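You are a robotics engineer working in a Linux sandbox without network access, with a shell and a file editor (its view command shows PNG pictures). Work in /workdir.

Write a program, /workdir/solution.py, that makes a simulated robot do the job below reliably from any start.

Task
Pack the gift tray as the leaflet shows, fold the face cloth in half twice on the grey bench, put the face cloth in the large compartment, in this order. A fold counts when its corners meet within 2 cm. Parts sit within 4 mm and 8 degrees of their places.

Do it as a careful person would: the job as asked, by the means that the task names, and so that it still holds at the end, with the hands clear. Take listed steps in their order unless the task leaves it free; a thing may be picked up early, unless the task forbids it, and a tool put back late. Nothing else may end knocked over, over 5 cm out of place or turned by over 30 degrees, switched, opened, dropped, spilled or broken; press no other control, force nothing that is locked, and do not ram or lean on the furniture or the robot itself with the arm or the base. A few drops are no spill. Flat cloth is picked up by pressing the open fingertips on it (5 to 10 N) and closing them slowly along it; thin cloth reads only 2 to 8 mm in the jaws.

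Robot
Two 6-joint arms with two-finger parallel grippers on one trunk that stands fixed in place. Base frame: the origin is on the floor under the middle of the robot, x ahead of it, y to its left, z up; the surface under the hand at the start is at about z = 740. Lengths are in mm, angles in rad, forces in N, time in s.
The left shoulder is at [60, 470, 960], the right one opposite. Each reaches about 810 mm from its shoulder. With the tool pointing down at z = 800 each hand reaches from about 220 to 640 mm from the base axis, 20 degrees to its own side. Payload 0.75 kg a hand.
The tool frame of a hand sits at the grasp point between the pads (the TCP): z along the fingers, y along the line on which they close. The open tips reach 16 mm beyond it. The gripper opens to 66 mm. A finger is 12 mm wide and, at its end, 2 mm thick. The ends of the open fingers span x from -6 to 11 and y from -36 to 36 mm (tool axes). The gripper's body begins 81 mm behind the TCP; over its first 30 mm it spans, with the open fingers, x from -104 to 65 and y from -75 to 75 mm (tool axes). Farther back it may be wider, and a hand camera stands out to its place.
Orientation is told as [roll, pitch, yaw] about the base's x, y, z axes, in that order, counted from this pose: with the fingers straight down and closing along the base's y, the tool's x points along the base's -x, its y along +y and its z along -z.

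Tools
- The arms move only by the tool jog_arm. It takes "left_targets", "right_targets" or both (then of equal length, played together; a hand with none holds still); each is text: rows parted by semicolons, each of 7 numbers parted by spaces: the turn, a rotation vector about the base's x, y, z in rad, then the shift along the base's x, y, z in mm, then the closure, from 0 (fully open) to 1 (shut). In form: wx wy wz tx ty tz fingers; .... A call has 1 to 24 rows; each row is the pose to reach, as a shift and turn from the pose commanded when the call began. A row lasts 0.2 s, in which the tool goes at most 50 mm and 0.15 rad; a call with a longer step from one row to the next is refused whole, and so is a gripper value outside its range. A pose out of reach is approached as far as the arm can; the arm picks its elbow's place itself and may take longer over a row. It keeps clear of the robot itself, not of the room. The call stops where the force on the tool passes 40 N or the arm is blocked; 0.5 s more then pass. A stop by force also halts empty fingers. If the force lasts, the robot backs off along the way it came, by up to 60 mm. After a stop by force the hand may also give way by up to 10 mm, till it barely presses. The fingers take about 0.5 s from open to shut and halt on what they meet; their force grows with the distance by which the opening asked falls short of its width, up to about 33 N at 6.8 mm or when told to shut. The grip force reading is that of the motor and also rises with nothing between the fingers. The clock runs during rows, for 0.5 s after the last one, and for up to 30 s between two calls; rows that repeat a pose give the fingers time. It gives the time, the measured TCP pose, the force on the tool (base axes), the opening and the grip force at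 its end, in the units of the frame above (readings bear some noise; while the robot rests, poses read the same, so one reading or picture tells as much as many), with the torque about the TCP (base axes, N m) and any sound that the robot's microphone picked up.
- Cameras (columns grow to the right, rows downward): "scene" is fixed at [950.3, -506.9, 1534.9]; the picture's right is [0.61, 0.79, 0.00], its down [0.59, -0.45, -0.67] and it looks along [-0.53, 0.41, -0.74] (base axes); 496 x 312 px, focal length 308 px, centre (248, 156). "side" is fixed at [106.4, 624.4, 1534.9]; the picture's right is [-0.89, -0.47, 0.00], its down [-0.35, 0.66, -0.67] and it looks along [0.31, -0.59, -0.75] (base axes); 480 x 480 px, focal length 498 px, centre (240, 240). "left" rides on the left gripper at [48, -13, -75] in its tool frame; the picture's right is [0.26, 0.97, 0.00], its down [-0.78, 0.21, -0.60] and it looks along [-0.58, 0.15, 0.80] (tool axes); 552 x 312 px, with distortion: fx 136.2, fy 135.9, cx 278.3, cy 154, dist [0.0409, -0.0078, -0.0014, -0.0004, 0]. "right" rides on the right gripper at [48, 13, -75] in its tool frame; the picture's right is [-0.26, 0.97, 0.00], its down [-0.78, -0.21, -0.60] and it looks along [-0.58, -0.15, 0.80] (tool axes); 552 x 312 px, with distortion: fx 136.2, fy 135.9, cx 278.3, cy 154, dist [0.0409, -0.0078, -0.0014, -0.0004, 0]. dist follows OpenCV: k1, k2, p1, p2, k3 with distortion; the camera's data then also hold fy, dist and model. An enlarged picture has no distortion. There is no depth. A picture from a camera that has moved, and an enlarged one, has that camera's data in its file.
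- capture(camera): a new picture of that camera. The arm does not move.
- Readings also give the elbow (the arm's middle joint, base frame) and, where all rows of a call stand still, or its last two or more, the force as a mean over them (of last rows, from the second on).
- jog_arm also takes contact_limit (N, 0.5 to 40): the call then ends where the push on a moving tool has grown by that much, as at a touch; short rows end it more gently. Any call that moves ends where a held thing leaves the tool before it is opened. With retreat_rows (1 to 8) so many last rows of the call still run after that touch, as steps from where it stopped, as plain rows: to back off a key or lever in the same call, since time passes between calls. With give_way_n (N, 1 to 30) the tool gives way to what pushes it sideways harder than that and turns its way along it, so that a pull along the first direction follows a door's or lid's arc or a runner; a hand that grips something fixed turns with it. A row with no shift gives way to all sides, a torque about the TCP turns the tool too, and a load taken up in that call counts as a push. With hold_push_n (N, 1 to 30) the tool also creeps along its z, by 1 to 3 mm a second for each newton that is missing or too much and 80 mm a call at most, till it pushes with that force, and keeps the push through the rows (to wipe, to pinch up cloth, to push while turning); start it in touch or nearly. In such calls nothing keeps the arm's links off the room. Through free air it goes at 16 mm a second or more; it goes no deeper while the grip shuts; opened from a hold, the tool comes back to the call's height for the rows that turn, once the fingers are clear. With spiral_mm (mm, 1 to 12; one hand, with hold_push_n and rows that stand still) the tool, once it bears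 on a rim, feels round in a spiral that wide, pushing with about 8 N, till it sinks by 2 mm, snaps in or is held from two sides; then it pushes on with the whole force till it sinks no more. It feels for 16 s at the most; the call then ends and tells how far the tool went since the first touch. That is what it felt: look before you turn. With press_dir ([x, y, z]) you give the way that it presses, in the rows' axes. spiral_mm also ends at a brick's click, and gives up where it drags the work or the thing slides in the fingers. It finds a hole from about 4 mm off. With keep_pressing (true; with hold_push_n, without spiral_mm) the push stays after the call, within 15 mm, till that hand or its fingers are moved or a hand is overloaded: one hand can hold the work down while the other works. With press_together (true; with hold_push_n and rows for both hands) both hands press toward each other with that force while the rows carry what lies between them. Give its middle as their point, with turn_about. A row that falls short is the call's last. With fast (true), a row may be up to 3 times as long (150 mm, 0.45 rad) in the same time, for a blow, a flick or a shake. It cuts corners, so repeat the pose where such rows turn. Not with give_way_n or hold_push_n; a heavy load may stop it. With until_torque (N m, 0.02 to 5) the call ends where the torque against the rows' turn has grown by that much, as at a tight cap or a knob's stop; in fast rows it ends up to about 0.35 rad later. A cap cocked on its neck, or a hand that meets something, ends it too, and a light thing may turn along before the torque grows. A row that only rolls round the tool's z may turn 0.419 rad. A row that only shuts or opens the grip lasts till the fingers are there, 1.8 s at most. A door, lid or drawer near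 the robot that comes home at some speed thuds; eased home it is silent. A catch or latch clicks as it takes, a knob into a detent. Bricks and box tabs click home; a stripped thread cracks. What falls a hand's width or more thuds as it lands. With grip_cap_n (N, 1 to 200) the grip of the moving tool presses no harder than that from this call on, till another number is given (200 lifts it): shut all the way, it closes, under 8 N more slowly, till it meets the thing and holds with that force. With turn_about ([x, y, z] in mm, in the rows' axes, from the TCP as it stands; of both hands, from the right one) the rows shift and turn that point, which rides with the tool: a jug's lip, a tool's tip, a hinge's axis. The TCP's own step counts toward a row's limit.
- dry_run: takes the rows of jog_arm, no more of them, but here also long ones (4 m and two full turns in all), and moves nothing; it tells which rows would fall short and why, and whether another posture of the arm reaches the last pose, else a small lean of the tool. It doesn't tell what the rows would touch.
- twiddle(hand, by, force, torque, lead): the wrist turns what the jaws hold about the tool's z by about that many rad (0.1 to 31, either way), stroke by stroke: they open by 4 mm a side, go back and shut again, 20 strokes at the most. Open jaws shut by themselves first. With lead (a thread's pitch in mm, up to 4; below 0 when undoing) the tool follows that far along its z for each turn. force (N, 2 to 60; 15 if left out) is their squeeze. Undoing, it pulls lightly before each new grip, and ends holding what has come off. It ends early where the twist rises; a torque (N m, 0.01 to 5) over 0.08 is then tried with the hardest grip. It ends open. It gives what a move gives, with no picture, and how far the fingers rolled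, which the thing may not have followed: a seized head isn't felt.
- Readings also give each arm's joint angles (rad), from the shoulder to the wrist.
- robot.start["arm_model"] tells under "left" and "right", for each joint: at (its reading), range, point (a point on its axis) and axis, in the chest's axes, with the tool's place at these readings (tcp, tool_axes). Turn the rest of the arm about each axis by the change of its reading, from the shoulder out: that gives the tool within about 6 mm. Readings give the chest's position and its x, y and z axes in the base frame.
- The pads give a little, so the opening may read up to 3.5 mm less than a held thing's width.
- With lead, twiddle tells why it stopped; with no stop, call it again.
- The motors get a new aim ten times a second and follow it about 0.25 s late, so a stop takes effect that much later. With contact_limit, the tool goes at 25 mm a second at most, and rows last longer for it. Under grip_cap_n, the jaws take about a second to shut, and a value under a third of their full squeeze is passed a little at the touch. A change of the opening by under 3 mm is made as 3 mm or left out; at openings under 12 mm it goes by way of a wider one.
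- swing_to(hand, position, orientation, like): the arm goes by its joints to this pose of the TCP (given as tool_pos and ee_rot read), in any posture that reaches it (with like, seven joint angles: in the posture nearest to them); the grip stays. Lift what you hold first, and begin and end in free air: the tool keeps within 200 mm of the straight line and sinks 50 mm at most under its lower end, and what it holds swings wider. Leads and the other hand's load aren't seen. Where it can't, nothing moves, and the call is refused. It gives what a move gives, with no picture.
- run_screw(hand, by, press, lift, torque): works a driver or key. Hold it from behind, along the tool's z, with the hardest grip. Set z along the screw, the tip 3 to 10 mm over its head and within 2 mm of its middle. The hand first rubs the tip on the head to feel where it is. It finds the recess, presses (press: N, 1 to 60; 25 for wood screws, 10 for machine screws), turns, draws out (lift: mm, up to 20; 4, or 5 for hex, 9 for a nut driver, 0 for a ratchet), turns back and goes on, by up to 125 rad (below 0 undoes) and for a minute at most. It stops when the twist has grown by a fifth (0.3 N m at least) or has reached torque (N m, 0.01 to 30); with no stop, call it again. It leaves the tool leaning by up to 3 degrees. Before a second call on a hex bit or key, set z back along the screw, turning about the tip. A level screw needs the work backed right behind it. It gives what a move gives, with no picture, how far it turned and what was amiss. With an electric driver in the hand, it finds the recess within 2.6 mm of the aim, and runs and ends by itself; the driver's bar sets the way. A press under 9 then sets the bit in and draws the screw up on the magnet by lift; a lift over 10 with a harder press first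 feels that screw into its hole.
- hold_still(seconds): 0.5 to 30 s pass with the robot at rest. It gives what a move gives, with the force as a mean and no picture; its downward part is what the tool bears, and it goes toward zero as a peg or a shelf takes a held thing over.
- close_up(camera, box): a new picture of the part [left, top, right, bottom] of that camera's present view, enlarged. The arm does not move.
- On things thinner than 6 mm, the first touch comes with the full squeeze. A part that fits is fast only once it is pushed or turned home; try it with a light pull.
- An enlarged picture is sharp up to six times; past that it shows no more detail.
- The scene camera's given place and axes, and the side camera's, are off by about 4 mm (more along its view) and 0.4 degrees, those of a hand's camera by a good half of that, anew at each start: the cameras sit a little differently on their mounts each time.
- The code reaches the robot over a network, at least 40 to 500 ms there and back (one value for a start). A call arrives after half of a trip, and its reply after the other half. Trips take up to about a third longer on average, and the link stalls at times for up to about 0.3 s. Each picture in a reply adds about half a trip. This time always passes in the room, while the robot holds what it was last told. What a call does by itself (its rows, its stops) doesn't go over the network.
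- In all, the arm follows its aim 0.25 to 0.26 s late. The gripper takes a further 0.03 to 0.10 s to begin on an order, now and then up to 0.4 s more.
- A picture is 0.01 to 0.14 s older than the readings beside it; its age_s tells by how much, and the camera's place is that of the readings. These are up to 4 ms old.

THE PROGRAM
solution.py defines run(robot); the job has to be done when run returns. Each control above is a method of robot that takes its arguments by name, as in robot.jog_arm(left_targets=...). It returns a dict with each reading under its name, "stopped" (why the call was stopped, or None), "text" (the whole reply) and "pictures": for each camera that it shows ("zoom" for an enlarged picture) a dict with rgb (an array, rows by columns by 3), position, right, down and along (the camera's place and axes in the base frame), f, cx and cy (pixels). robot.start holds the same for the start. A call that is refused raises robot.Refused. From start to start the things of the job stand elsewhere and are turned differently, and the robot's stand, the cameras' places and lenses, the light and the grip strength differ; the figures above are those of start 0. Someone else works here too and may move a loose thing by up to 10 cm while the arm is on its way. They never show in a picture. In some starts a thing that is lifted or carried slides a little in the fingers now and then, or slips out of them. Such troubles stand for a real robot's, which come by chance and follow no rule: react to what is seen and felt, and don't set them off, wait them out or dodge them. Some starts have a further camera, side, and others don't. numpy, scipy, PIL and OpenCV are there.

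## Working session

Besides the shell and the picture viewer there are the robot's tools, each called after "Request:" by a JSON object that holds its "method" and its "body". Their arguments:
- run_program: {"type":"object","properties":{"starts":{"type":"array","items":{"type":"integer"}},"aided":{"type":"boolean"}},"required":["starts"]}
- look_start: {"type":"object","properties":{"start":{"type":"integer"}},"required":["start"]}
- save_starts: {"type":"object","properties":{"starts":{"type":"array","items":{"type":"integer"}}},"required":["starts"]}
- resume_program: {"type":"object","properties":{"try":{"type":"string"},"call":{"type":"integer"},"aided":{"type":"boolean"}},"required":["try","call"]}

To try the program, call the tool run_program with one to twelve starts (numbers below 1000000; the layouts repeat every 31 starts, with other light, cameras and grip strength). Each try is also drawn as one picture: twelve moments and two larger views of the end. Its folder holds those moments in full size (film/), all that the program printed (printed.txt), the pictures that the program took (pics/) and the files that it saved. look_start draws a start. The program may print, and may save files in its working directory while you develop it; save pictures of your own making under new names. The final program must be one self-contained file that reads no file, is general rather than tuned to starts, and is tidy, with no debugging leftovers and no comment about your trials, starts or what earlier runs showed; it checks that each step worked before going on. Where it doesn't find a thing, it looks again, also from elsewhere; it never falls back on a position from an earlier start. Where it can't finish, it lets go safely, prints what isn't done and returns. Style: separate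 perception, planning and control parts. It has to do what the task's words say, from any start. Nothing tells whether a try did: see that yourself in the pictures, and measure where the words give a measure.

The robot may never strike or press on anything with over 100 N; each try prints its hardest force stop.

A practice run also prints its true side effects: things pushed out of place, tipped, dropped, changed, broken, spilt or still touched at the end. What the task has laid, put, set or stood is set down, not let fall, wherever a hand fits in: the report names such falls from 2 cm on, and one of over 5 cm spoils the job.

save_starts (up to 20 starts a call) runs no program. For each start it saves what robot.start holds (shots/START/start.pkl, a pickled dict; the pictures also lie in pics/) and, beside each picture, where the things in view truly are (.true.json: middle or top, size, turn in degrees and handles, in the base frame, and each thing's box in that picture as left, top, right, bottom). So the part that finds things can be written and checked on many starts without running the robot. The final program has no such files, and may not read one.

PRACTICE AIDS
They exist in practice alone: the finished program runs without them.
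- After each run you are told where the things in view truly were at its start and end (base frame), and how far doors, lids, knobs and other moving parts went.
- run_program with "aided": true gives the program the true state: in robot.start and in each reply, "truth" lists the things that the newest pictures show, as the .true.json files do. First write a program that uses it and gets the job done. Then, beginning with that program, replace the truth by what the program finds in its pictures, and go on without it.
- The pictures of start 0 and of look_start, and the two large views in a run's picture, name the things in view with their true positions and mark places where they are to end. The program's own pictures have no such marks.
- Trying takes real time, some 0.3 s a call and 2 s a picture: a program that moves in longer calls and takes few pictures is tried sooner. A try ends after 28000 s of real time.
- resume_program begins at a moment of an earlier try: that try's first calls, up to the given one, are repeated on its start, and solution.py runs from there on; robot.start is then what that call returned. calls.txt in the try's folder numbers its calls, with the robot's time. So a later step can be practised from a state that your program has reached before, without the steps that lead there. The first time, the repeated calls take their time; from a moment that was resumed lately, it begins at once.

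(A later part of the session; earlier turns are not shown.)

```bash
cd /workdir; cat src/a_geometry.py src/b_models.py src/d_planning2.py src/e_control.py src/c_perception2.py src/z_main.py
```

```text
"""Pack the gift tray, fold the face cloth twice and lay it in the large compartment.

Lengths are in mm and angles in rad. A frame is a 4 x 4 matrix. A pose is the vector
[x, y, z, yaw, lean_x, lean_y] of the fingertips of a tool that points down but for its lean.
"""
import itertools
from collections import namedtuple

import cv2
import numpy as np
from scipy import ndimage
from scipy.spatial import ConvexHull
from scipy.spatial.transform import Rotation

BENCH = 740.0
HANDS = ("left", "right")


class Trouble(Exception):
    """A step that could not be done."""


# ======================================================================== geometry

UP = np.array([0.0, 0.0, 1.0])
TOOL_DOWN = np.diag([-1.0, 1.0, -1.0])
FINGERTIPS = np.array([3.3, 0.0, 16.0])
WRIST = np.array([0.0, 0.0, -200.0])


def turn(vector):
    return cv2.Rodrigues(np.array(vector, float))[0]


def turn_vector(axes):
    return Rotation.from_matrix(axes).as_rotvec()


def nearest_turn(matrix):
    u, _, v = np.linalg.svd(matrix)
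    return u @ v


def norm(vector):
    return np.linalg.norm(vector, axis=-1)


def unit(vector):
    return vector / np.maximum(norm(vector), 1e-9)[..., None]


def cross(first, second):
    """The cross product of vectors in a plane."""
    return first[..., 0] * second[..., 1] - first[..., 1] * second[..., 0]


def wrap(angle, period=2 * np.pi):
    return (angle + period / 2) % period - period / 2


def heading(angle):
    return np.array([np.cos(angle), np.sin(angle)])


def angle_of(vector):
    return np.arctan2(vector[1], vector[0])


def frame(origin, axes=np.eye(3)):
    result = np.eye(4)
    result[:3, :3], result[:3, 3] = axes, origin
    return result


def level_frame(x, y, z, yaw):
    return frame([x, y, z], turn(UP * yaw))


def nudge(change):
    """The frame of a small shift and turn."""
    return frame(change[:3], turn(change[3:6]))


def inverse(rigid):
    return frame(-rigid[:3, :3].T @ rigid[:3, 3], rigid[:3, :3].T)


def apply(rigid, points):
    return points @ rigid[:3, :3].T + rigid[:3, 3]


def yaw_of(rigid):
    return angle_of(rigid[:, 0])


def tilt_of(rigid):
    return np.arccos(np.clip(rigid[2, 2], -1, 1))


def make_pose(place, z, yaw, lean=(0.0, 0.0)):
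    return np.array([place[0], place[1], z, yaw, lean[0], lean[1]])


def raised(pose, by):
    return pose + np.array([0, 0, by, 0, 0, 0])


def tool_frame(pose):
    axes = turn([pose[5], -pose[4], 0]) @ turn(UP * pose[3]) @ TOOL_DOWN
    return frame(pose[:3] - axes @ FINGERTIPS, axes)


def drawn_back(pose, by):
    """The pose moved backward along the fingers."""
    return pose - np.r_[by * tool_frame(pose)[:3, 2], 0, 0, 0]


def wrist_of(pose):
    return apply(tool_frame(pose), WRIST)


def swung(pose, goal):
    """The pose with the goal's place and yaw that is reached from the given one by the wrist alone."""
    result = np.r_[goal[:2], pose[2], goal[3], pose[4:]]
    for _ in range(6):
        miss = wrist_of(result) - wrist_of(pose)
        result += np.r_[0, 0, -miss[2], 0, miss[:2] / norm(FINGERTIPS - WRIST)]
    return result


def pose_of(tool, near_yaw):
    pointing = tool[:3, 2]
    lean = unit(pointing[:2]) * np.arccos(np.clip(-pointing[2], -1, 1))
    yaw = angle_of((turn([-lean[1], lean[0], 0]) @ tool[:3, :3] @ TOOL_DOWN)[:, 0])
    return np.r_[apply(tool, FINGERTIPS), near_yaw + wrap(yaw - near_yaw), lean]


class Arm:
    """Kinematics of one arm."""

    JOINTS = [0, 1, 3, 4, 5, 6]

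    def __init__(self, model, chest):
        self.zero = np.array(model["at"])[self.JOINTS]
        self.points = np.array(model["point"])[self.JOINTS] + chest
        self.axes = unit(np.array(model["axis"])[self.JOINTS])
        self.tool = frame(np.array(model["tcp"]) + chest, nearest_turn(np.array(model["tool_axes"]).T))
        self.shoulder = self.points[1]

    def links(self, joints):
        link = np.eye(4)
        for point, axis, angle in zip(self.points, self.axes, joints - self.zero):
            axes = turn(axis * angle)
            link = link @ frame(point - axes @ point, axes)
            yield link

    def tool_at(self, joints):
        *_, last = self.links(joints)
        return last @ self.tool

    def joints_for(self, target, joints):
        """The joint angles near the given ones that bring the tool nearest to the target."""
        for _ in range(25):
            links = list(self.links(joints))
            tool = links[-1] @ self.tool
            miss = np.r_[target[:3, 3] - tool[:3, 3], 200 * turn_vector(target[:3, :3] @ tool[:3, :3].T)]
            if norm(miss) < 0.02:
                break
            axes = np.array([link[:3, :3] @ axis for link, axis in zip(links, self.axes)])
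            points = np.array([apply(link, point) for link, point in zip(links, self.points)])
            slopes = np.hstack([np.cross(axes, tool[:3, 3] - points), 200 * axes]).T
            step = np.linalg.solve(slopes.T @ slopes + 25 * np.eye(6), slopes.T @ miss)
            joints = joints + step / max(1.0, abs(step).max() / 0.3)
        return joints

    def bearing(self, place):
        return angle_of(np.asarray(place)[:2] - self.shoulder[:2])

    def stretch(self, pose):
        """How far the wrist is from the shoulder in this pose."""
        return norm(wrist_of(pose) - self.shoulder)


# ================================================================= the things' shapes

def block(x, y, z):
    """Corners of the box with these three ranges."""
    return np.array(list(itertools.product(x, y, z)), float)


def ring(radius, z, centre=(0.0, 0.0), count=32):
    return np.array([[*(centre + radius * heading(a)), z] for a in np.arange(count) * 2 * np.pi / count])


def rounded_block(length, width, height, corner, foot, brim):
    """Points of a box on z = 0 whose upright, lower and upper edges are rounded with these radii."""
    centres = itertools.product((corner - length / 2, length / 2 - corner), (corner - width / 2, width / 2 - corner))
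    levels = [(z, radius * inset) for rise, inset in ((0, 1), (0.3, 0.3), (1, 0))
              for z, radius in ((rise * foot, foot), (height - rise * brim, brim))]
    points = np.vstack([ring(corner - inset, z, centre, 16) for centre in centres for z, inset in levels])
    return points[ConvexHull(points).vertices]


def rim(length, width, z, centre=(0.0, 0.0)):
    """Points every few mm round a level rectangle."""
    xs, ys = (middle + np.linspace(-size / 2, size / 2, int(size / 3)) for middle, size in zip(centre, (length, width)))
    return np.vstack([block(xs, ys[[0, -1]], [z]), block(xs[[0, -1]], ys, [z])])


class Shape:
    """Convex pieces, and the mix of log red, green and blue that is higher inside them than around them.

    Steps of that mix outside its span come from shading or from other things.
    """

    def __init__(self, name, size, pieces, contrast, colours=(), hollows=(), span=(-9, 9)):
        self.name, self.size, self.pieces = name, np.array(size, float), pieces
        self.contrast, self.span, self.colours, self.hollows = np.array(contrast), span, colours, hollows

    @property
    def body(self):
        """Points whose hull is what the shape hides."""
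        points = np.vstack(self.pieces)
        return np.vstack([points, points * [1, 1, 0]]) if self is LIGHT else points


def finger_pieces(gap):
    """The ends of both fingers, in the tool's frame."""
    finger = np.array([[-1.6, 0.2, 16], [8.2, 0.2, 16], [-1.6, 2.2, 16], [8.2, 2.2, 16],
                       [-13, 3.3, -16], [14.4, 3.3, -16], [-13, 17.2, -16], [14.4, 17.2, -16]])
    return [(finger + [0, gap / 2, 0]) * [1, side, 1] for side in (1, -1)]


INSERT_TOP, TRAY_FLOOR, WELLS_X, WELLS_Y = 11.5, 4.0, -93.4, 79.3
LARGE_COMPARTMENT, COMPARTMENT_SIZE = np.array([50.0, 0.0, TRAY_FLOOR]), np.array([182.0, 212.0])
INSERT_WINDOW = [block((-141.6, -45.4), (-106.7, 106.7), [z]) for z in (INSERT_TOP, 27)]
TRAY_WALLS = np.vstack([rim(287, 217, 28), rim(100, 217, 28, (WELLS_X, 0))])
TRAY = Shape("gift tray", (290, 220, 28), [block((-145, 145), (-109.6, 109.6), (0, 27))], (1, 0, -1),
             ["brown", "teal", "pink"],
             [block((WELLS_X - 30.3, WELLS_X + 30.3), (-52, 52), [INSERT_TOP]),
              ring(20, INSERT_TOP, (WELLS_X, WELLS_Y)), ring(20, INSERT_TOP, (WELLS_X, -WELLS_Y))], span=(0, 0.36))
DISH = Shape("soap dish", (102, 58, 18), [rounded_block(102, 58, 18, 8.5, 5, 2)], (-1, 1, 0), ["teal"], span=(-0.02, 0.18))
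SLAT_PITCH = 19.6
RACK = Shape("slatted rack", (88, 48, 23),
             [block((-44, 44), (16 * side, 24 * side), (0, 16.5)) for side in (1, -1)]
             + [block((x - 4.8, x + 4.8), (-24, 24), (16.5, 23)) for x in SLAT_PITCH * np.arange(-2, 3)],
             (1, 0, -1), ["brown"])
SOAP = Shape("guest soap", (66, 44, 22), [rounded_block(66, 44, 22, 3.5, 3, 3)], (1.2, -0.7, 0.5), ["pink"])
LIGHT = Shape("tea light", (38, 38, 24), [ring(18.9, 24)], (1, -1, 0), ["pink"])
FINGERS = Shape("fingers", (0, 0, 0), [], (-0.3, -0.3, -0.3))


def distance_to(shape, place, spots):
    """How far places on the bench are from the footprint of a shape."""
    local = (spots - place[:2, 3]) @ place[:2, :2]
    return norm(local) - shape.size[0] / 2 if shape is LIGHT else norm(np.maximum(abs(local) - shape.size[:2] / 2, 0))


CLOTH = 272.0
LAYER = 6.0
SCOOP_LEAN = 0.82
OWN_SIDE = {"left": 1, "right": -1}


def reachable(arm, pose, way=None):
    """The pose, leaned that way, or else away from the shoulder, as far as it takes to reach it."""
    away = np.r_[0, 0, 0, 0, 0.02 * heading(arm.bearing(pose) if way is None else way)]
    while arm.stretch(pose) > REACH and norm(pose[4:]) < 1:
        pose = pose + away
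    return turned_near(pose, arm)


def in_the_way(spots, shape, place, pose, gap, margin):
    """Which places lie within a margin of a part, or of where the fingers come down that take it in this pose."""
    x, y, _ = (apply(inverse(tool_frame(pose)), np.c_[spots, np.full(len(spots), pose[2])]) - FINGERTIPS).T
    return (distance_to(shape, place, spots) < margin) | ((abs(x) < 17 + margin) & (abs(y) < gap / 2 + 4 + margin))


def pinning_pose(arm, shape, place):
    """The pose of the left hand above the left end of a part, leaning so as to leave room on its right."""
    end = place[:2, 3] + 0.6 * (shape.size[0] - shape.size[1]) * np.sign(place[1, 0]) * place[:2, 0]
    return reachable(arm, make_pose(end, BENCH + shape.size[2] + 14, -0.3, (0, -0.5)))


def clearing_slide(cloth, crowded, others, front, far):
    """A short slide that takes the cloth's places off one thing and not on to others; each is a shape and its place."""
    def crowding(shift):
        return sum(weight * (np.maximum(25 - distance_to(*thing, cloth + shift), 0) ** 2).sum()
                   for weight, thing in [(4, crowded)] + [(1, other) for other in others]
                   ) + (np.maximum(abs(cloth[:, 0] + shift[0] - (front + far) / 2) - (far - front) / 2, 0) ** 2).sum()

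    return min((90 * heading(angle) for angle in np.arange(16) * np.pi / 8), key=crowding)


def fused_corners(seen):
    """The corners seen from two places, the clearest first.

    A corner that lies on the bench shows at the same place from both; the tip of a raised fold does not.
    """
    corners = [Corner(corner.place, corner.yaw, corner.flaw + 4) for corner in seen[0] + seen[1]]
    for first, second in itertools.product(*seen):
        apart = norm(first.place - second.place)
        if apart < 16:
            corners.append(Corner((first.place + second.place) / 2, first.yaw + wrap(second.yaw - first.yaw) / 2,
                                  (first.flaw + second.flaw) / 2 + (apart / 8) ** 2))
    return sorted(corners, key=lambda corner: corner.flaw)


def corner_pair(corners, expected):
    """The likeliest two ends of one hem, anticlockwise, or None; expected are their places, if known."""
    choices = []
    for first, second in itertools.permutations(corners, 2):
        line = second.place - first.place
        bends = abs(wrap(np.array([first.yaw, second.yaw - np.pi / 2]) - angle_of(line)))
        if 160 < norm(line) < CLOTH + 25 and bends.max() < 1.25:
            cost = first.flaw + second.flaw + max(0.0, CLOTH - 25 - norm(line)) / 20 + (bends ** 2).sum()
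            if expected is not None:
                cost += np.minimum(norm(expected - [first.place, second.place]), 100).sum() / 15
            choices.append((cost + abs(wrap(angle_of(line) - np.pi / 2)) / 2, first, second))
    return min(choices, key=lambda choice: choice[0])[1:] if choices else None


def is_far_hem(right, left):
    """Whether these corners end a hem that lies well spread on the far side of the cloth."""
    line = left.place - right.place
    return (norm(line) > 205 and abs(wrap(angle_of(line) - np.pi / 2)) < 0.95
            and -0.2 < wrap(right.yaw) < 2.3 and -0.65 < wrap(left.yaw - np.pi) < 1.7)


def shift_into_reach(arms, ends, centre, front, beside):
    """A short shift of the cloth after which the right and the left arm reach two places on it; zero if they do now."""
    shifts = block(np.arange(-300, 301, 10), np.arange(-400, 401, 10), [0])[:, :2]
    ends = ends[np.argsort(ends[:, 1]), None] + shifts
    reaches = norm(ends - np.array([arm.shoulder[:2] for arm in arms])[:, None])
    room = np.min([*(REACH + 50 - reaches), *(reaches - 280), *(ends[..., 0] - front - 20), *(ends[..., 1] - beside - 47),
                   centre[0] + shifts[:, 0] - front - 40, centre[1] + shifts[:, 1] - beside - 80], axis=0)
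    if room[np.argmin(norm(shifts))] >= 0:
        return np.zeros(2)
    return shifts[np.argmax(np.minimum(room, 45) - norm(shifts) / 5)]


def edge_pose(arm, corner, side, inside, back, z, lean):
    """A pose by the first (side -1) or second (side 1) end of a hem that closes along it.

    It lies inside from the side edge and back from the hem, and leans inward. The camera is toward the far side.
    """
    inward, backward = corner.yaw + np.pi / 2 * np.array([side > 0, side < 0])
    place = corner.place + inside * heading(inward) + back * heading(backward)
    way = -np.sign(arm.shoulder[1])
    winding = min(3.3 - (3.3 - way * (backward - arm.bearing(place))) % np.pi, 2.92)
    return reachable(arm, make_pose(place, z, arm.bearing(place) + way * winding, lean * heading(inward)))


def hem_pose(arm, ends, side, span, back, height, lean):
    """The pose of the left (side 1) or right (side -1) of two hands that hold a hem so far back from two places."""
    line = unit(ends[1] - ends[0])
    backward = angle_of(line) + np.pi / 2
    place = (ends[0] + ends[1] + side * span * line) / 2 + back * heading(backward)
    return reachable(arm, make_pose(place, BENCH + height, backward, -0.25 * side * line - lean * heading(backward)))


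def lies_straight(right, left):
    """Whether these two corners end a hem that lies stretched out across the bench."""
    line = left.place - right.place
    bends = wrap(np.array([np.pi / 2, right.yaw, left.yaw - np.pi / 2]) - angle_of(line))
    return abs(norm(line) - CLOTH) < 14 and abs(bends).max() < 0.17


def fold_ends(outline, across):
    """The places on the right and the left end of the once folded cloth that lie so far from its fold."""
    corners, sides = outline.box()
    near = heading(corners[0].yaw + np.pi / 2)
    fold = [outline.edge_at(corners[3].at(0, share * sides[1]), near, 80, 20) for share in (0.22, 0.78)]
    way = unit(fold[1] - fold[0])
    middle = np.mean(fold, axis=0) + across * heading(angle_of(way) - np.pi / 2)
    return [outline.edge_at(middle + side * sides[1] / 2 * way, side * way, 50, 25) for side in (-1, 1)]


def scoop_pose(arm, place, inward, inside, gap, z):
    """A pose that leans toward a fold at this place, with the lower fingertip so far inside it and at the level z."""
    middle = place + (inside + gap / 2 * np.cos(SCOOP_LEAN)) * heading(inward)
    return reachable(arm, make_pose(middle, z + gap / 2 * np.sin(SCOOP_LEAN), inward - np.pi / 2,
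                                    SCOOP_LEAN * heading(inward)), inward)


def trail_ends(hand, site, number):
    """Where a hanging cloth first touches the bench, and where the hand ends that draws it out."""
    ways = ([((-40, 330), (30, -30)), ((-80, 130), (190, 90)), ((30, -10), (-20, 350))] if hand == "left"
            else [((-80, 0), (170, -40))])
    return site + np.array(ways[number % len(ways)])


def is_folded(outline, folds):
    """Whether the outline is that of the cloth with all its corners together after so many folds."""
    if outline.area < (CLOTH + 6 * (folds - 1)) ** 2 / 2 ** folds:
        return False
    sides = outline.box()[1]
    excess = sides - (CLOTH / 2, CLOTH / folds)
    return outline.area > (0.94 - 0.03 * folds) * sides.prod() and (excess < (18 if folds == 1 else 26, 24)).all()


def in_compartment(outline, tray):
    local = apply(inverse(tray), np.c_[outline.points, np.full(len(outline.points), BENCH)]) - LARGE_COMPARTMENT
    return bool((abs(local[:, :2]) < COMPARTMENT_SIZE / 2 + 3).all())


# ========================================================================= control

class Hand:
    """One arm's readings, and what is known of its commands."""

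    FRICTION = np.array([4.0, 14.0, 7.5, 5.0, 6.0, 4.0]) / 1000
    SAG = np.array([0.0, 0.0, -22.0, 0.0, 11.0, 0.0]) / 1000
    WIDEST = 66.0

    def __init__(self, name, world, start):
        self.name, self.world, self.arm = name, world, world.arms[name]
        self.lead, self.pressing = np.zeros(6), None
        self.read(start)
        self.gap = self.opening if self.opening < self.WIDEST - 1 else self.WIDEST

    def read(self, reply):
        self.world.arm_moved(self.name, np.array(reply[self.name + "_joint angles"])[Arm.JOINTS])
        self.opening = self.world.openings[self.name] = reply[self.name + "_opening"]
        self.push = reply[self.name + "_wrist_force"][2]

    @property
    def tool(self):
        return self.world.tool(self.name)

    @property
    def pose(self):
        tool = self.tool
        return pose_of(tool, self.arm.bearing(tool[:3, 3]))

    def command(self):
        """The frame that the motors are thought to aim at."""
        if self.pressing is not None:
            return self.pressing
        return self.arm.tool_at(self.world.joints[self.name] + self.SAG + self.lead)

    def commands_for(self, poses):
        """Frames to command so that the tool passes these poses in spite of the joints' friction."""
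        offsets = self.world.joint_offsets(self.name)
        joints = resting = self.world.joints[self.name]
        for pose in poses:
            joints = self.arm.joints_for(tool_frame(pose), joints + offsets) - offsets
            moving = abs(joints - resting) > 0.0012
            self.lead = np.where(moving, np.sign(joints - resting) * self.FRICTION, self.lead)
            resting = np.where(moving, joints, resting)
            yield self.arm.tool_at(resting + self.SAG + self.lead)


class Motion:
    """Moves the hands along paths of poses."""

    def __init__(self, robot, world):
        self.robot = robot
        self.hands = {name: Hand(name, world, robot.start) for name in HANDS}

    def call(self, tool, **arguments):
        reply = getattr(self.robot, tool)(**arguments)
        for hand in self.hands.values():
            hand.read(reply)
        return reply

    def follow(self, paths, step=36.0, gaps=None, press=False, **options):
        """Takes each hand through its poses, in step with the other. Tells why it stopped, if it did.

        With press, the last pose lies beyond something on which the hand is to bear.
        """
        corners = {hand: np.array([hand.pose, *path]) for hand, path in paths.items()}
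        legs = np.max([np.maximum(norm(np.diff(c[:, :3], axis=0)), 290 * norm(np.diff(c[:, 3:], axis=0)))
                       for c in corners.values()], axis=0)
        times = np.concatenate([k + np.linspace(0, 1, max(1, int(np.ceil(leg / step))) + 1)[1:]
                                for k, leg in enumerate(legs)])
        plans = {}
        for hand, poses in corners.items():
            dense = np.array([np.interp(times, np.arange(len(poses)), column) for column in poses.T]).T
            frames = [hand.command(), *hand.commands_for(dense)]
            gap = (gaps or {}).get(hand, hand.gap)
            plans[hand] = list(zip(frames, np.linspace(hand.gap, gap, len(frames))))
            hand.pressing = frames[-1] if press else None
        return self.play(self.refined(plans), options)

    @staticmethod
    def refined(plans):
        """The plans with rows put in where a step would be too long."""
        result = {hand: plan[:1] for hand, plan in plans.items()}
        for k in range(1, len(next(iter(plans.values())))):
            steps = {hand: row_between(plan[k - 1][0], plan[k][0]) for hand, plan in plans.items()}
            count = int(max(max(norm(s[:3]) / 0.145, norm(s[3:]) / 48) for s in steps.values())) + 1
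            for hand, step in steps.items():
                before = plans[hand][k - 1][0]
                result[hand] += [(frame(before[:3, 3] + step[3:] * share, turn(step[:3] * share) @ before[:3, :3]),
                                  plans[hand][k][1]) for share in np.arange(1, count + 1) / count]
        return result

    def play(self, plans, options):
        rows = len(next(iter(plans.values()))) - 1
        for part in np.array_split(np.arange(1, rows + 1), (rows + 23) // 24):
            targets = {}
            for hand, plan in plans.items():
                targets[hand.name + "_targets"] = ";".join(
                    " ".join("%.4f" % value for value in
                             [*row_between(plan[part[0] - 1][0], plan[k][0]), 1 - plan[k][1] / Hand.WIDEST])
                    for k in part)
                hand.gap = plan[part[-1]][1]
            reply = self.call("jog_arm", **targets, **options)
            stopped = reply["stopped"] or ("out of reach" if "out of reach" in reply["text"] else None)
            if stopped:
                for hand in plans:
                    hand.lead, hand.pressing = np.zeros(6), None
                return stopped
        return None

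    def settle(self, targets, within=1.5, tries=2):
        """Corrects a move's sideways miss; a small one with the wrist alone, which sticks least."""
        for _ in range(tries):
            paths = {}
            for hand, pose in targets.items():
                miss = pose - hand.pose
                if max(norm(miss[:2]), 80 * abs(miss[3])) > within:
                    paths[hand] = [swung(hand.pose, pose) if norm(miss[:2]) < 7 else pose]
            if not paths or self.follow(paths):
                return

    def sink(self, hand, depth, within=1.5, down=-UP, **options):
        """Lowers the hand by a depth. Tells why it stopped, if it did."""
        start, way = hand.pose, np.r_[down, 0, 0, 0]
        stopped = self.follow({hand: [start + depth * way]}, step=7, **options)
        short = depth - (hand.pose - start) @ way
        if not stopped and short > within:
            stopped = self.follow({hand: [start + (depth - 0.35 * short) * way]}, **options)
        return stopped

    def set_jaws(self, gaps, rows=1, **options):
        """Brings the jaws to these gaps while the arms stand still."""
        for count in (rows, 1, 1):
            plans = {hand: [(np.eye(4), value) for value in np.linspace(hand.gap, gap, count + 1)]
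                     for hand, gap in gaps.items()}
            if self.play(plans, options) != "out of reach":
                return

    def wait(self, seconds):
        self.call("hold_still", seconds=seconds)


def row_between(first, second):
    return np.r_[turn_vector(second[:3, :3] @ first[:3, :3].T), second[:3, 3] - first[:3, 3]]


class Corner:
    """A square corner of the cloth. The cloth fills the quarter turn that follows yaw; a low flaw marks a clear one."""

    def __init__(self, place, yaw, flaw=0.0):
        self.place, self.yaw, self.flaw = place, yaw, flaw

    def at(self, first, second):
        """The place that lies so far along its first and its second edge."""
        return self.place + first * heading(self.yaw) + second * heading(self.yaw + np.pi / 2)


class ClothOutline:
    """The outline that the cloth has in a view if it lies at the level z: points 1 mm apart, anticlockwise."""

    def __init__(self, view, camera, centre, radius, z):
        plan = Plan(centre - radius, centre + radius, 1.0)
        mask = (plan.drawn(view, camera, view.coloured(["purple"]), z) > 0.5).astype(np.uint8)
        mask = cv2.morphologyEx(cv2.morphologyEx(mask, cv2.MORPH_CLOSE, plan.disc(5)), cv2.MORPH_OPEN, plan.disc(3))
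        self.area = float(mask.sum())
        self.points, self.clear = np.zeros((0, 2)), np.zeros(0, bool)
        if self.area < 600:
            return
        points = ndimage.gaussian_filter1d(plan.outlines(mask)[0][::-1], 1.2, axis=0, mode="wrap")
        lengths = np.r_[0, np.cumsum(norm(np.diff(points, axis=0)))]
        self.points = np.array([np.interp(np.arange(lengths[-1]), lengths, column) for column in points.T]).T
        outward = unit(np.roll(self.points, -3, axis=0) - np.roll(self.points, 3, axis=0))[:, ::-1] * [1, -1]
        beside = np.c_[self.points + 6 * outward, np.full(len(outward), z)]
        level = view.sample((view.log - view.white).mean(axis=2), view.pixels(apply(inverse(camera), beside))[None])[0]
        self.clear = (level > -0.82) & (abs(self.points - centre) < radius - 3).all(axis=1)

    def corners(self, arm=36, bluntness=3.5):
        """The places where two straight stretches of that length meet squarely, the clearest first."""
        count = len(self.points)
        if count < 3 * arm:
            return []
        lines, flaws = [], 0.0
        for way in (1, -1):
            index = (np.arange(count)[:, None] + way * np.arange(int(1.5 * bluntness) + 1, arm)) % count
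            stretch = self.points[index]
            middle = stretch.mean(axis=1)
            along = unit(np.einsum("k,nkc->nc", np.linspace(-1, 1, index.shape[1]), stretch))
            lines.append((middle, along))
            bend = abs(cross(along[:, None], stretch - middle[:, None])).max(axis=1)
            flaws = flaws + (bend / 2.0) ** 2 + 12 * (1 - self.clear[index].mean(axis=1))
        (first_middle, first), (second_middle, second) = lines
        sine = cross(first, second)
        places = first_middle + first * (cross(second_middle - first_middle, second) / np.maximum(sine, 0.1))[:, None]
        skew = np.arctan2(sine, (first * second).sum(axis=1)) - np.pi / 2
        flaws = flaws + (skew / 0.2) ** 2 + (norm(places - self.points) / bluntness) ** 2
        best = np.flatnonzero((flaws < 9) & (flaws == ndimage.minimum_filter1d(flaws, arm, mode="wrap")))
        return sorted((Corner(places[k], angle_of(first[k]) + skew[k] / 2, flaws[k]) for k in best),
                      key=lambda corner: corner.flaw)

    def edge_at(self, place, outward, length, reach):
        """The place, moved outward or inward on to the outline's stretch of that length around it, if that is seen."""
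        offsets = self.points[self.clear] - place
        offsets = offsets[(abs(cross(outward, offsets)) < length / 2) & (abs(offsets @ outward) < reach)] @ outward
        return place + np.median(offsets) * outward if len(offsets) > 12 else place

    def box(self):
        """The corners of the least rectangle round the outline, anticlockwise from the far right one, and its sides."""
        centre, sides, degrees = cv2.minAreaRect(self.points.astype(np.float32))
        yaw = wrap(np.radians(degrees), np.pi / 2)
        sides = np.array(sides if abs(wrap(np.radians(degrees) - yaw, np.pi)) < 1 else sides[::-1])
        corners = [Corner(centre + x * sides[0] / 2 * heading(yaw) + y * sides[1] / 2 * heading(yaw + np.pi / 2),
                          yaw + (k + 1) * np.pi / 2) for k, (x, y) in enumerate(((1, -1), (1, 1), (-1, 1), (-1, -1)))]
        return corners, sides


def run(robot):
    cell = Cell(robot)
    folder = Folder(cell)
    packer = Packer(cell, folder)
    steps = [("finding the tray", cell.survey_tray), ("packing the tray", packer.run),
             ("folding the face cloth and laying it in the large compartment", folder.run),
             ("checking the packed parts", packer.run)]
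    try:
        cell.calibrate_cameras()
        while steps:
            steps[0][1]()
            steps.pop(0)
    except (Trouble, robot.Refused) as trouble:
        print("Not done: %s (%s)." % ("; ".join(name for name, _ in steps), trouble))
    cell.withdraw()
```

```bash
cd /workdir; cat src/f_packing.py
```

```text
# ========================================================================= the job

class Cell:
    """The robot with its picture of the world, and the skills that both parts of the job use."""

    def __init__(self, robot):
        self.world = World(robot.start)
        self.eyes = Eyes(robot, self.world)
        self.motion = Motion(robot, self.world)
        self.left, self.right = (self.motion.hands[name] for name in HANDS)
        self.tray = Thing(TRAY)

    @property
    def front(self):
        """The least x at which the bench is known to bear."""
        return self.world.outline_points(self.tray)[:, 0].min() - 10

    @property
    def far(self):
        return self.world.outline_points(self.tray)[:, 0].max()

    @property
    def beside(self):
        """The y from which on the bench is clear of the tray."""
        return self.world.outline_points(self.tray)[:, 1].max()

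    def go(self, hand, path, **options):
        stopped = self.motion.follow({hand: path}, **options)
        if stopped and "left the tool" not in stopped:
            self.motion.follow({hand: [raised(hand.pose, 40)]})
        return not stopped

    def travel(self, hand, pose, gap=None):
        """Takes an empty hand to a pose, high enough to pass over everything."""
        here = hand.pose
        path = [pose]
        if norm(pose[:2] - here[:2]) > 60 or abs(pose[3] - here[3]) > 0.5:
            path = [raised(end, max(0.0, TRAVEL_Z - end[2])) for end in (here, pose)] + path
        return self.go(hand, path, gaps={hand: hand.gap if gap is None else gap})

    def rest(self, *hands):
        for hand in hands:
            if norm(hand.pose[:3] - RESTING[hand.name][:3]) > 30 or norm(hand.pose[3:] - RESTING[hand.name][3:]) > 0.15:
                self.travel(hand, RESTING[hand.name])

    def calibrate_cameras(self):
        """Finds how each hand's camera sits on its mount from where the fingertips show."""
        for hand in (self.left, self.right):
            tips = apply(hand.tool, np.vstack(finger_pieces(hand.opening)))
            self.world.update(self.eyes.look(hand.name, tips), [Thing(FINGERS)], 4.5)

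    def search(self, things, others=()):
        """Finds the things on the bench, looking from more places until all are clearly seen."""
        found = {thing.shape: [] for thing in things}
        taken = [self.world.place_of(other)[:2, 3] for other in others if other.base is not None]
        hands = (self.right, self.left) if TRAY in found else (self.left, self.right)
        stations = [(hand, lookouts(hand.name)[k]) for ks in ((0, 1), (2, 3)) for hand in hands for k in ks]
        for number, (hand, pose) in enumerate([*stations[:4], (None, None), *stations[4:]]):
            if hand:
                self.rest(self.left if hand is self.right else self.right)
                self.travel(hand, pose, Hand.WIDEST)
            view = self.eyes.look(hand.name if hand else "scene")
            for shape, best in found.items():
                for sighting in sightings(view, self.world.camera(view), shape, *WORK_AREA):
                    if shape is TRAY or not (self.in_tray(sighting[1]) or any(norm(sighting[1] - p) < 40 for p in taken)):
                        best.append(sighting)
            chosen = choose_sightings(things, found)
            if number % 2 and all(thing in chosen and chosen[thing][0] > CLEAR_SCORE[thing.shape] for thing in things):
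                break
        for thing, (_, place, yaw) in chosen.items():
            self.world.lay(thing, place, yaw, 30)
        missing = [thing.shape.name for thing in things if thing not in chosen]
        if missing:
            raise Trouble("not found: " + ", ".join(missing))

    def in_tray(self, place, margin=10):
        local = apply(inverse(self.world.place_of(self.tray)), np.array([*place, BENCH]))
        return bool((abs(local[:2]) < TRAY.size[:2] / 2 + margin).all())

    def resight(self, hand, thing, radius, others=()):
        """Finds a thing anew near where it was, from where the hand is. Returns the view that shows it, or None."""
        place = self.world.place_of(thing)[:3, 3]
        view = self.eyes.look(hand.name, place + ring(radius + thing.shape.size[0] / 2, 0))
        if thing is self.tray and thing.contents:
            self.world.jostled(thing)
            if self.world.update(view, [thing], 8, least=0.78):
                return view
        rivals = [self.world.place_of(other)[:2, 3] for other in [*others, *self.tray.contents]
                  if other.shape.colours == thing.shape.colours]
        found = sightings(view, self.world.camera(view), thing.shape, place[:2] - radius, place[:2] + radius,
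                          yaw_of(thing.base) if thing is self.tray else None)
        for score, spot, yaw in sorted(found, key=lambda s: norm(s[1] - place[:2]) / 400 - s[0]):
            if any(norm(spot - rival) < 30 for rival in rivals):
                continue
            if (thing is self.tray or not self.in_tray(spot)) and self.world.update_at(view, thing, spot, yaw):
                return view
            if (thing is not self.tray and (self.in_tray(place[:2], 120) or not self.in_tray(spot))
                    and score > 0.5 and self.world.update_at(view, thing, spot, yaw, level=False)):
                return view
        return None

    def set_down(self, hand, foot):
        """Lowers what a hand holds, whose foot is at that level, till it bears on something, and lets go."""
        self.motion.follow({hand: [raised(hand.pose, BENCH - foot)]}, step=10, contact_limit=9)
        self.motion.set_jaws({hand: Hand.WIDEST}, rows=4)
        self.go(hand, [raised(hand.pose, 60)], step=20)

    def withdraw(self):
        """Sets down whatever the hands still hold, and takes them clear."""
        for hand in (self.right, self.left):
            if hand.gap == 0 and hand.opening > 1.2:
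                self.set_down(hand, hand.pose[2] - 6)
            self.rest(hand)

    def look_at_tray(self, x=-40, z=210, yaw=0.0):
        """Measures the tray's place anew from above it. Tells whether it was seen."""
        tray = self.world.place_of(self.tray)
        place = apply(tray, np.array([x, 0, 0]))
        self.travel(self.right, turned_near(make_pose(place, BENCH + z, yaw_of(tray) + yaw), self.right.arm), Hand.WIDEST)
        return self.resight(self.right, self.tray, 110)

    def survey_tray(self):
        """Finds the tray, and learns the right arm's errors from two views of it."""
        for _ in range(3):
            self.search([self.tray])
            if self.look_at_tray() and self.look_at_tray(-60, 130, np.pi / 2):
                return
        raise Trouble("the tray was not found")


CLEAR_SCORE = {TRAY: 0.6, DISH: 0.6, RACK: 0.8, SOAP: 0.72, LIGHT: 0.86}


def choose_sightings(things, found):
    """Gives each thing its best sighting, no two at one place."""
    chosen = {}
    ranked = sorted(((shape, sighting) for shape, group in found.items() for sighting in group),
                    key=lambda entry: CLEAR_SCORE[entry[0]] - entry[1][0])
    for shape, sighting in ranked:
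        waiting = [thing for thing in things if thing.shape is shape and thing not in chosen]
        if waiting and all(norm(sighting[1] - other[1]) > 45 for other in chosen.values()):
            chosen[waiting[0]] = sighting
    return chosen


class Packer:
    """Puts the five parts in the tray."""

    HOLD_DOUBTS = [(1.5, 0.6, 1.2, 0.015, 0.025, 0.012), (2.5, 0.6, 1.5, 0.015, 0.2, 0.012),
                   (7.0, 0.6, 6.0, 0.015, 0.12, 0.012), (16.0, 0.6, 14.0, 0.015, 0.3, 0.012)]
    SEAT_DOUBTS = [(3.0, 3.0, 2.0, 0.04, 0.04, 0.06), (8.0, 8.0, 6.0, 0.18, 0.18, 0.18)]

    def __init__(self, cell, folder):
        self.cell, self.world, self.eyes, self.motion = cell, cell.world, cell.eyes, cell.motion
        self.folder, self.slides, self.crowded = folder, 0, None
        self.parts = [Thing(shape) for shape in (DISH, RACK, SOAP, LIGHT, LIGHT)]
        self.packed = cell.tray.contents
        self.allowance, self.last_seen = {part: np.zeros(2) for part in self.parts}, None
        self.clutter = self.cloth = np.zeros((0, 2))

    def spots(self, part):
        """Where in the tray the leaflet has the part and, if it is stacked, where the one beneath it is."""
        index = self.parts.index(part)
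        spot = np.array([WELLS_X, (0, 0, 0, -WELLS_Y, WELLS_Y)[index]])
        return [spot, self.packed[self.parts[index - 1]][:2, 3]] if part.shape in (RACK, SOAP) else [spot]

    def goal(self, part):
        spots = self.spots(part)
        place = 0.6 * spots[0] + 0.4 * spots[-1]
        return self.world.place_of(self.cell.tray) @ level_frame(*place, SEAT_LEVEL[part.shape], np.pi / 2)

    def others(self, part):
        return [other for other in self.parts if other is not part and other not in self.packed]

    def run(self):
        """Packs the parts that are not in their places, until a look over the tray shows them all there."""
        for _ in range(3):
            waiting = [part for part in self.parts if part not in self.packed]
            if waiting:
                self.cell.search(waiting)
            for part in waiting:
                if not any(self.pack(part, attempt / 5) for attempt in range(7)):
                    raise Trouble("the %s is not in its place" % part.shape.name)
            if self.review():
                return
        raise Trouble("the parts do not stay in their places")

    def review(self):
        """Looks whether the parts that show from above are still in their places."""
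        self.cell.rest(self.cell.left)
        if not (self.cell.look_at_tray(-60, 150, np.pi / 2) or self.cell.look_at_tray()):
            raise Trouble("the tray was not seen")
        for part in self.parts[2:]:
            if not self.in_place(part, 1.2):
                print("REVIEW FAILED", part.shape.name)  #D
                self.recover(self.cell.right, part, 1.2)
        return len(self.packed) == len(self.parts)

    def pack(self, part, slack):
        """One attempt to bring the part from where it is to its place; slack widens the limits that it must keep.

        If a stacked part comes to lie beside its place, the next attempt allows for that.
        """
        cell, hand = self.cell, self.cell.right
        if not cell.in_tray(self.world.place_of(part)[:2, 3]):
            self.map_bench(part)
        costs = {other: self.grasp(other, part)[1] for other in (cell.left, hand)}
        if costs[hand] > max(0.45, costs[cell.left]):
            cell.rest(hand)
            if not (self.take(cell.left, part) and self.relay(part)):
                return self.recover(cell.left, part, slack)
        cell.rest(cell.left)
        verdict = self.in_place(part, slack) if self.take(hand, part) and self.insert(part) else None
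        if verdict is False and part.shape in (RACK, SOAP):
            miss = (apply(self.world.place_of(cell.tray), np.r_[self.last_seen, 0]) - self.goal(part)[:3, 3])[:2]
            if norm(miss) < 7:
                self.allowance[part] = np.clip(self.allowance[part] - 0.6 * miss, -2.5, 2.5)
                print("  in: allowance", self.allowance[part])  #D
        return self.recover(hand, part, slack) if verdict is None else verdict

    def recover(self, hand, part, slack):
        """Looks for a part that is not where it was thought to be. Tells whether it is seen at its place."""
        print("LOST", part.shape.name, hand.pose, hand.opening)  #D
        cell = self.cell
        if self.holds(hand, part):
            cell.set_down(hand, self.world.place_of(part)[2, 3])
        last = self.world.place_of(part)
        self.world.lay(part, last[:2, 3], yaw_of(last), 30)
        self.motion.set_jaws({hand: Hand.WIDEST})
        cell.go(hand, [raised(hand.pose, 40)])
        cell.rest(cell.left if hand is cell.right else cell.right)
        for turned in (0, np.pi / 2):
            cell.travel(hand, viewpoint(hand.arm, last[:2, 3], 180, hand.arm.bearing(last[:2, 3]) + turned))
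            if cell.resight(hand, part, 130, self.others(part)):
                near = norm(self.world.place_of(part)[:2, 3] - self.goal(part)[:2, 3]) < 8
                return bool(near and hand is cell.right and self.in_place(part, slack))
        cell.search([part], self.others(part))
        return False

    def cramped(self, part):
        place = self.world.place_of(part)
        return self.cell.in_tray(place[:2, 3]) or tilt_of(place) > 0.08 or place[2, 3] > BENCH + 4

    def grasp(self, hand, part):
        """The pose in which the hand takes the part, its strain and the gap to come with."""
        shape, place = part.shape, self.world.place_of(part)
        gap = min(shape.size[1] + (10 if self.cramped(part) else 18), Hand.WIDEST)
        if not self.cramped(part):
            return *grasp_pose(hand.arm, shape, place, self.cell.far, hand.pose), gap
        rims = [apply(spot, rim(*other.shape.size)) for other, spot in self.packed.items()]
        obstacles = apply(self.world.place_of(self.cell.tray), np.vstack([TRAY_WALLS, *rims]))
        return *cramped_grasp(hand.arm, shape, place, gap, obstacles), gap

    def map_bench(self, part):
        """Notes what lies between the arms, and what is too tall to carry things over."""
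        self.cell.rest(self.cell.left, self.cell.right)
        views = [self.eyes.look(name) for name in HANDS]
        plan = Plan((WORK_AREA[0][0], -330), (640, 330), 6.0)
        self.cloth = plan.places[covered_bench(self.world, views, plan, ["purple"])]
        clutter = plan.places[covered_bench(self.world, views, plan, ["purple", "pink", "teal", "brown"])]
        own = self.world.place_of(part)[:2, 3]
        self.clutter = np.vstack([clutter[norm(clutter - own) > norm(part.shape.size[:2]) / 2 + 8], self.cloth])

    def clear_cloth(self, hand, part, view):
        """Slides the cloth aside if the view shows it where it would be caught with the part. Tells whether it did."""
        things = [(thing.shape, self.world.place_of(thing)) for thing in (part, self.cell.tray, *self.others(part))]
        spots, depths = cloth_around(view, self.world.camera(view), things[0][1][:2, 3])
        pose, _, gap = self.grasp(hand, part)
        crowded = self.crowded is part
        caught = spots[in_the_way(spots, *things[0], pose, gap, 12 if crowded else 3)]
        print("  cloth beside", len(caught), len(spots))  #D
        if len(caught) < 6 or len(self.cloth) < 100 or self.slides == 6:
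            return False
        self.slides, self.crowded = self.slides + 1, part
        costs = 2 * np.maximum(18 - depths, 0) + norm(spots - caught.mean(axis=0))
        slide = clearing_slide(self.cloth, things[0], things[1:], self.cell.front, self.cell.far)
        pin = pinning_pose(self.cell.left.arm, *things[0])
        apart = (norm(spots - pin[:2]) > 135) & (spots[:, 1] < pin[1] - 95)
        if crowded and apart.any() and norm(pin[4:]) < 0.7:
            self.unhook(pin, spots[apart][np.argmin(costs[apart])])
        else:
            grip = spots[np.argmin(costs + 2 * abs(distance_to(*things[0], spots) - 32))]
            self.folder.drag(grip, slide, gap=40.0, lift=30.0)
        return True

    def unhook(self, pin, grip):
        """Holds a part down with the left hand while the right one pulls off the cloth that is caught on it."""
        cell, left, right = self.cell, self.cell.left, self.cell.right
        cell.rest(right)
        cell.travel(left, pin, 0.0)
        self.motion.follow({left: [raised(pin, BENCH - 6 - pin[2])]}, step=7, contact_limit=12)
        pose, away = reachable(right.arm, make_pose(grip, BENCH + 12, 0.3, (0, 0.22))), unit(grip - pin[:2])
        cell.travel(right, raised(pose, 70), Hand.WIDEST)
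        if self.folder.pinch(right, pose, 44.0, 10.0) is not None:
            for far, height in ((70, 150), (70, 35)):
                cell.go(right, [reachable(right.arm, make_pose(grip + far * away, BENCH + height, 0.3, (0, 0.22)))], step=14)
                self.folder.log("pulled")  #D
        self.folder.release(right, gap=60.0)
        cell.go(left, [raised(left.pose, 60)], step=20)
        self.motion.set_jaws({left: Hand.WIDEST})
        cell.rest(right, left)

    def line_up(self, hand, target, measure, within):
        """Brings the hand to a pose that each new picture tells more exactly, coming from above."""
        for attempt in range(7):
            pose = target()
            miss = pose - hand.pose
            print("  line", miss)  #D
            size = max(norm(miss[:2]), abs(miss[2]) / 2, 60 * abs(miss[3]), 30 * norm(miss[4:]))
            if attempt and size < within * (0.9 + attempt / 8):
                break
            if norm(miss[:2]) > 45:
                self.cell.travel(hand, raised(pose, 45))
            if not (self.cell.go(hand, [run_up(hand.arm, pose), pose], step=12) and measure()):
                return False
        return True

    def take(self, hand, part):
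        """Grips the part, having looked at it from high and from close above."""
        shape, world, cell = part.shape, self.world, self.cell
        clearance = shape.size[2] - GRIP_HEIGHT[shape] + 14

        def grasp(above=0.0):
            pose, cost, _ = self.grasp(hand, part)
            if np.isinf(cost):
                raise Trouble("the %s is out of reach" % shape.name)
            return pose + np.r_[above * world.place_of(part)[:3, 2], 0, 0, 0]

        def measure():
            view = self.eyes.look(hand.name, world.outline_points(part))
            return world.update(view, [part], 6) or cell.resight(hand, part, 115, self.others(part))

        cell.travel(hand, drawn_back(grasp(), 115), Hand.WIDEST)
        if not (self.cramped(part) and measure()):
            view = cell.resight(hand, part, 110, self.others(part))
            if not view or self.clear_cloth(hand, part, view):
                return False
        if not self.line_up(hand, lambda: grasp(clearance), measure, 1.9):
            return False
        pose, down = grasp(), -world.place_of(part)[:3, 2]
        self.motion.set_jaws({hand: self.grasp(hand, part)[2]})
        for spare in (5.0, 0.5):
            depth = (pose - hand.pose)[:3] @ down - spare
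            if depth > 1.5 and self.motion.sink(hand, depth, 3.0 + spare, down):
                return False
        print("  down", hand.name, shape.name, pose - hand.pose)  #D
        self.motion.settle({hand: pose}, 3.0, 1)
        self.motion.set_jaws({hand: 0.0})
        print("  shut", pose - hand.pose, hand.opening)  #D
        self.note_held(hand, part)
        return self.holds(hand, part)

    def holds(self, hand, part):
        return part.holder == hand.name and abs(hand.opening - part.shape.size[1] + 1.5) < 5

    def note_held(self, hand, part):
        """Counts the part's place from the tool, whose jaws have centred it."""
        held = inverse(hand.tool) @ self.world.place_of(part)
        across = np.array([0.0, 1.0, 0.0])
        upright = unit(held[:3, 2] * [1, 0, 1])
        held = frame(held[:3, 3] * [1, 0, 1], np.array([np.cross(across, upright), across, upright]).T)
        self.world.put(part, held, [3.0, 0.8, 3.0, 0.02, 0.06, 0.015], hand.name)

    def let_go(self, hand, part):
        """Opens the fingers, a little higher up if something keeps them from it, and draws them back."""
        place, width = self.world.place_of(part), part.shape.size[1]
        for _ in range(3):
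            self.motion.set_jaws({hand: min(width + 14, Hand.WIDEST)}, rows=3)
            if hand.opening > width + 5:
                break
            print("  in: jammed", hand.opening)  #D
            self.motion.set_jaws({hand: 0.0})
            self.cell.go(hand, [raised(hand.pose, 6)])
        self.world.lay(part, place[:2, 3], yaw_of(place), 3.0)
        self.cell.go(hand, [raised(hand.pose, 30), drawn_back(raised(hand.pose, 30), 40)], step=20)

    def held(self, hand, part):
        return inverse(hand.tool) @ self.world.place_of(part)

    def check_hold(self, hand, part, over_tray=False):
        """Measures how the part sits in the fingers, and where the hand is over the tray."""
        if not self.holds(hand, part):
            return False
        world, tray = self.world, self.cell.tray
        points = world.outline_points(part)
        if over_tray:
            points = np.vstack([points, points.mean(axis=0) + ring(85, -10)])
        view = self.eyes.look(hand.name, points)
        world.remeasure(view, [part], self.held(hand, part), self.HOLD_DOUBTS, holder=hand.name)
        if over_tray and not world.update(view, [part, tray], 6, least=0.35):
            print("  tray not seen")  #D
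            here = hand.pose
            self.cell.go(hand, [raised(here, 45)], step=15)
            found = self.cell.resight(hand, tray, 120)
            print("  resight", found)  #D
        return self.holds(hand, part)

    def carry(self, hand, part, end):
        """Lifts the part and carries it low to above the end pose."""
        start = hand.pose
        lift = start[2] - self.world.place_of(part)[2, 3]
        tray = self.world.place_of(self.cell.tray)
        stack = [apply(tray @ place, other.shape.body) for other, place in self.packed.items() if other.shape is SOAP]
        heap = np.c_[self.cloth, np.full(len(self.cloth), BENCH + 58)][::3]
        path = carry_path(start, end, lift, np.vstack([heap, *stack]), part.shape.size[0] / 2 + 12, self.cell.front)
        return self.cell.go(hand, path, step=30)

    def relay(self, part):
        """Sets the part that the left hand holds down where the right hand can take it."""
        cell, hand = self.cell, self.cell.left
        if not (cell.go(hand, [raised(hand.pose, 20)], step=10) and self.check_hold(hand, part)):
            return False
        goal = relay_goal(hand.arm, cell.right.arm, part.shape, self.held(hand, part), self.clutter, cell.front)
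        if not (self.carry(hand, part, placing_pose(hand.arm, self.held(hand, part), goal, (0, np.pi)))
                and self.check_hold(hand, part)):
            return False
        pose = placing_pose(hand.arm, self.held(hand, part), goal, (0, np.pi))
        if not cell.go(hand, [raised(pose, 14)], step=12) or self.motion.sink(hand, hand.pose[2] - pose[2], 3.5):
            return False
        print("relay", goal[:3, 3], pose - hand.pose)  #D
        self.let_go(hand, part)
        return cell.resight(hand, part, 40, self.others(part))

    def insert(self, part):
        """Lowers the part that the right hand holds into its place and lets go.

        Where it meets a rim it is lifted and lowered anew: aside to where it tipped in the fingers, or else on a guess.
        """
        cell, hand = self.cell, self.cell.right
        release = RELEASE_HEIGHT[part.shape]
        hover = SEAT_DEPTH[part.shape] + 6 if SEAT_DEPTH[part.shape] else release
        aside = self.allowance[part]

        def target(above=0.0):
            pose = placing_pose(hand.arm, self.held(hand, part), self.goal(part), (0, np.pi))
            return pose + [*aside, max(above, BENCH + FINGER_FLOOR[part.shape] - pose[2]), 0, 0, 0]

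        def measure():
            return self.check_hold(hand, part, over_tray=True)

        if not (cell.go(hand, [raised(hand.pose, 20)], step=10) and self.check_hold(hand, part)
                and self.carry(hand, part, target()) and measure()):
            return False
        for attempt in range(5):
            if not self.line_up(hand, lambda: target(hover), measure, 1.05):
                return False
            if hover == release:
                break
            upright = self.held(hand, part)[:3, 2]
            touched = self.motion.sink(hand, hand.pose[2] - target(release)[2], 2.0, contact_limit=9 + 2 * attempt)
            self.world.jostled(cell.tray)
            short = hand.pose[2] - target(release)[2] + bool(touched or hand.push > 10)
            print("  in", target(release) - hand.pose, hand.push)  #D
            if part.shape is LIGHT and not self.check_hold(hand, part):
                return False
            if attempt == 4 or (short < 2.5 + attempt / 2 and norm(self.held(hand, part)[:3, 2] - upright) < 0.09):
                break
            if not (cell.go(hand, [raised(hand.pose, 25)], step=12) and measure()):
                return False
            tipped = (hand.tool[:3, :3] @ (self.held(hand, part)[:3, 2] - upright))[:2]
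            aside = aside + 1.6 * unit(tipped) if norm(tipped) > 0.07 else 1.4 * (attempt > 0) * heading(2.4 * attempt)
            print("  in: tipped", tipped, aside)  #D
        self.let_go(hand, part)
        return True

    def sight(self, part):
        """In the tray's frame: where the right hand's camera is, and where a part near its place seems to be from there."""
        world, tray = self.world, self.cell.tray
        view = self.eyes.look("right", self.goal(part)[:3, 3] + ring(100, 0))
        if not world.remeasure(view, [part, tray], self.goal(part), self.SEAT_DOUBTS, 0.52, sunk=SEAT_DEPTH[part.shape]):
            return None
        from_base = inverse(world.place_of(tray))
        return (from_base @ world.camera(view))[:3, 3], from_base @ world.place_of(part)

    def in_place(self, part, slack):
        """Whether two views show the part sitting level in its place; None if they do not show it near there."""
        cell, shape, sights = self.cell, part.shape, []
        self.packed.pop(part, None)
        for pose in inspection_poses(cell.right.arm, shape, self.goal(part)):
            cell.go(cell.right, [pose], gaps={cell.right: Hand.WIDEST})
            sights.append(self.sight(part) or (cell.resight(cell.right, cell.tray, 110) and self.sight(part)))
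            if not sights[-1]:
                return None
        spot, yaw, rises = seating(shape, sights, SEAT_LEVEL[shape])
        self.last_seen = spot
        print("seated", shape.name, spot - self.spots(part)[0], np.degrees(yaw - np.pi / 2).round(1), "rises", rises, "raw", [(p[:3, 3] - [*self.spots(part)[0], SEAT_LEVEL[shape]]).round(1).tolist() + [tilt_of(p).round(2)] for _, p in sights])  #D
        if (norm(spot - self.spots(part)).max() > slack + (2.4 if shape in (RACK, SOAP) else 3.0)
                or rises.max() > slack + RISE_LIMIT[shape] or (shape is not LIGHT and abs(yaw - np.pi / 2) > 0.11)):
            return False
        self.packed[part] = level_frame(*spot, SEAT_LEVEL[shape], yaw)
        return True
```

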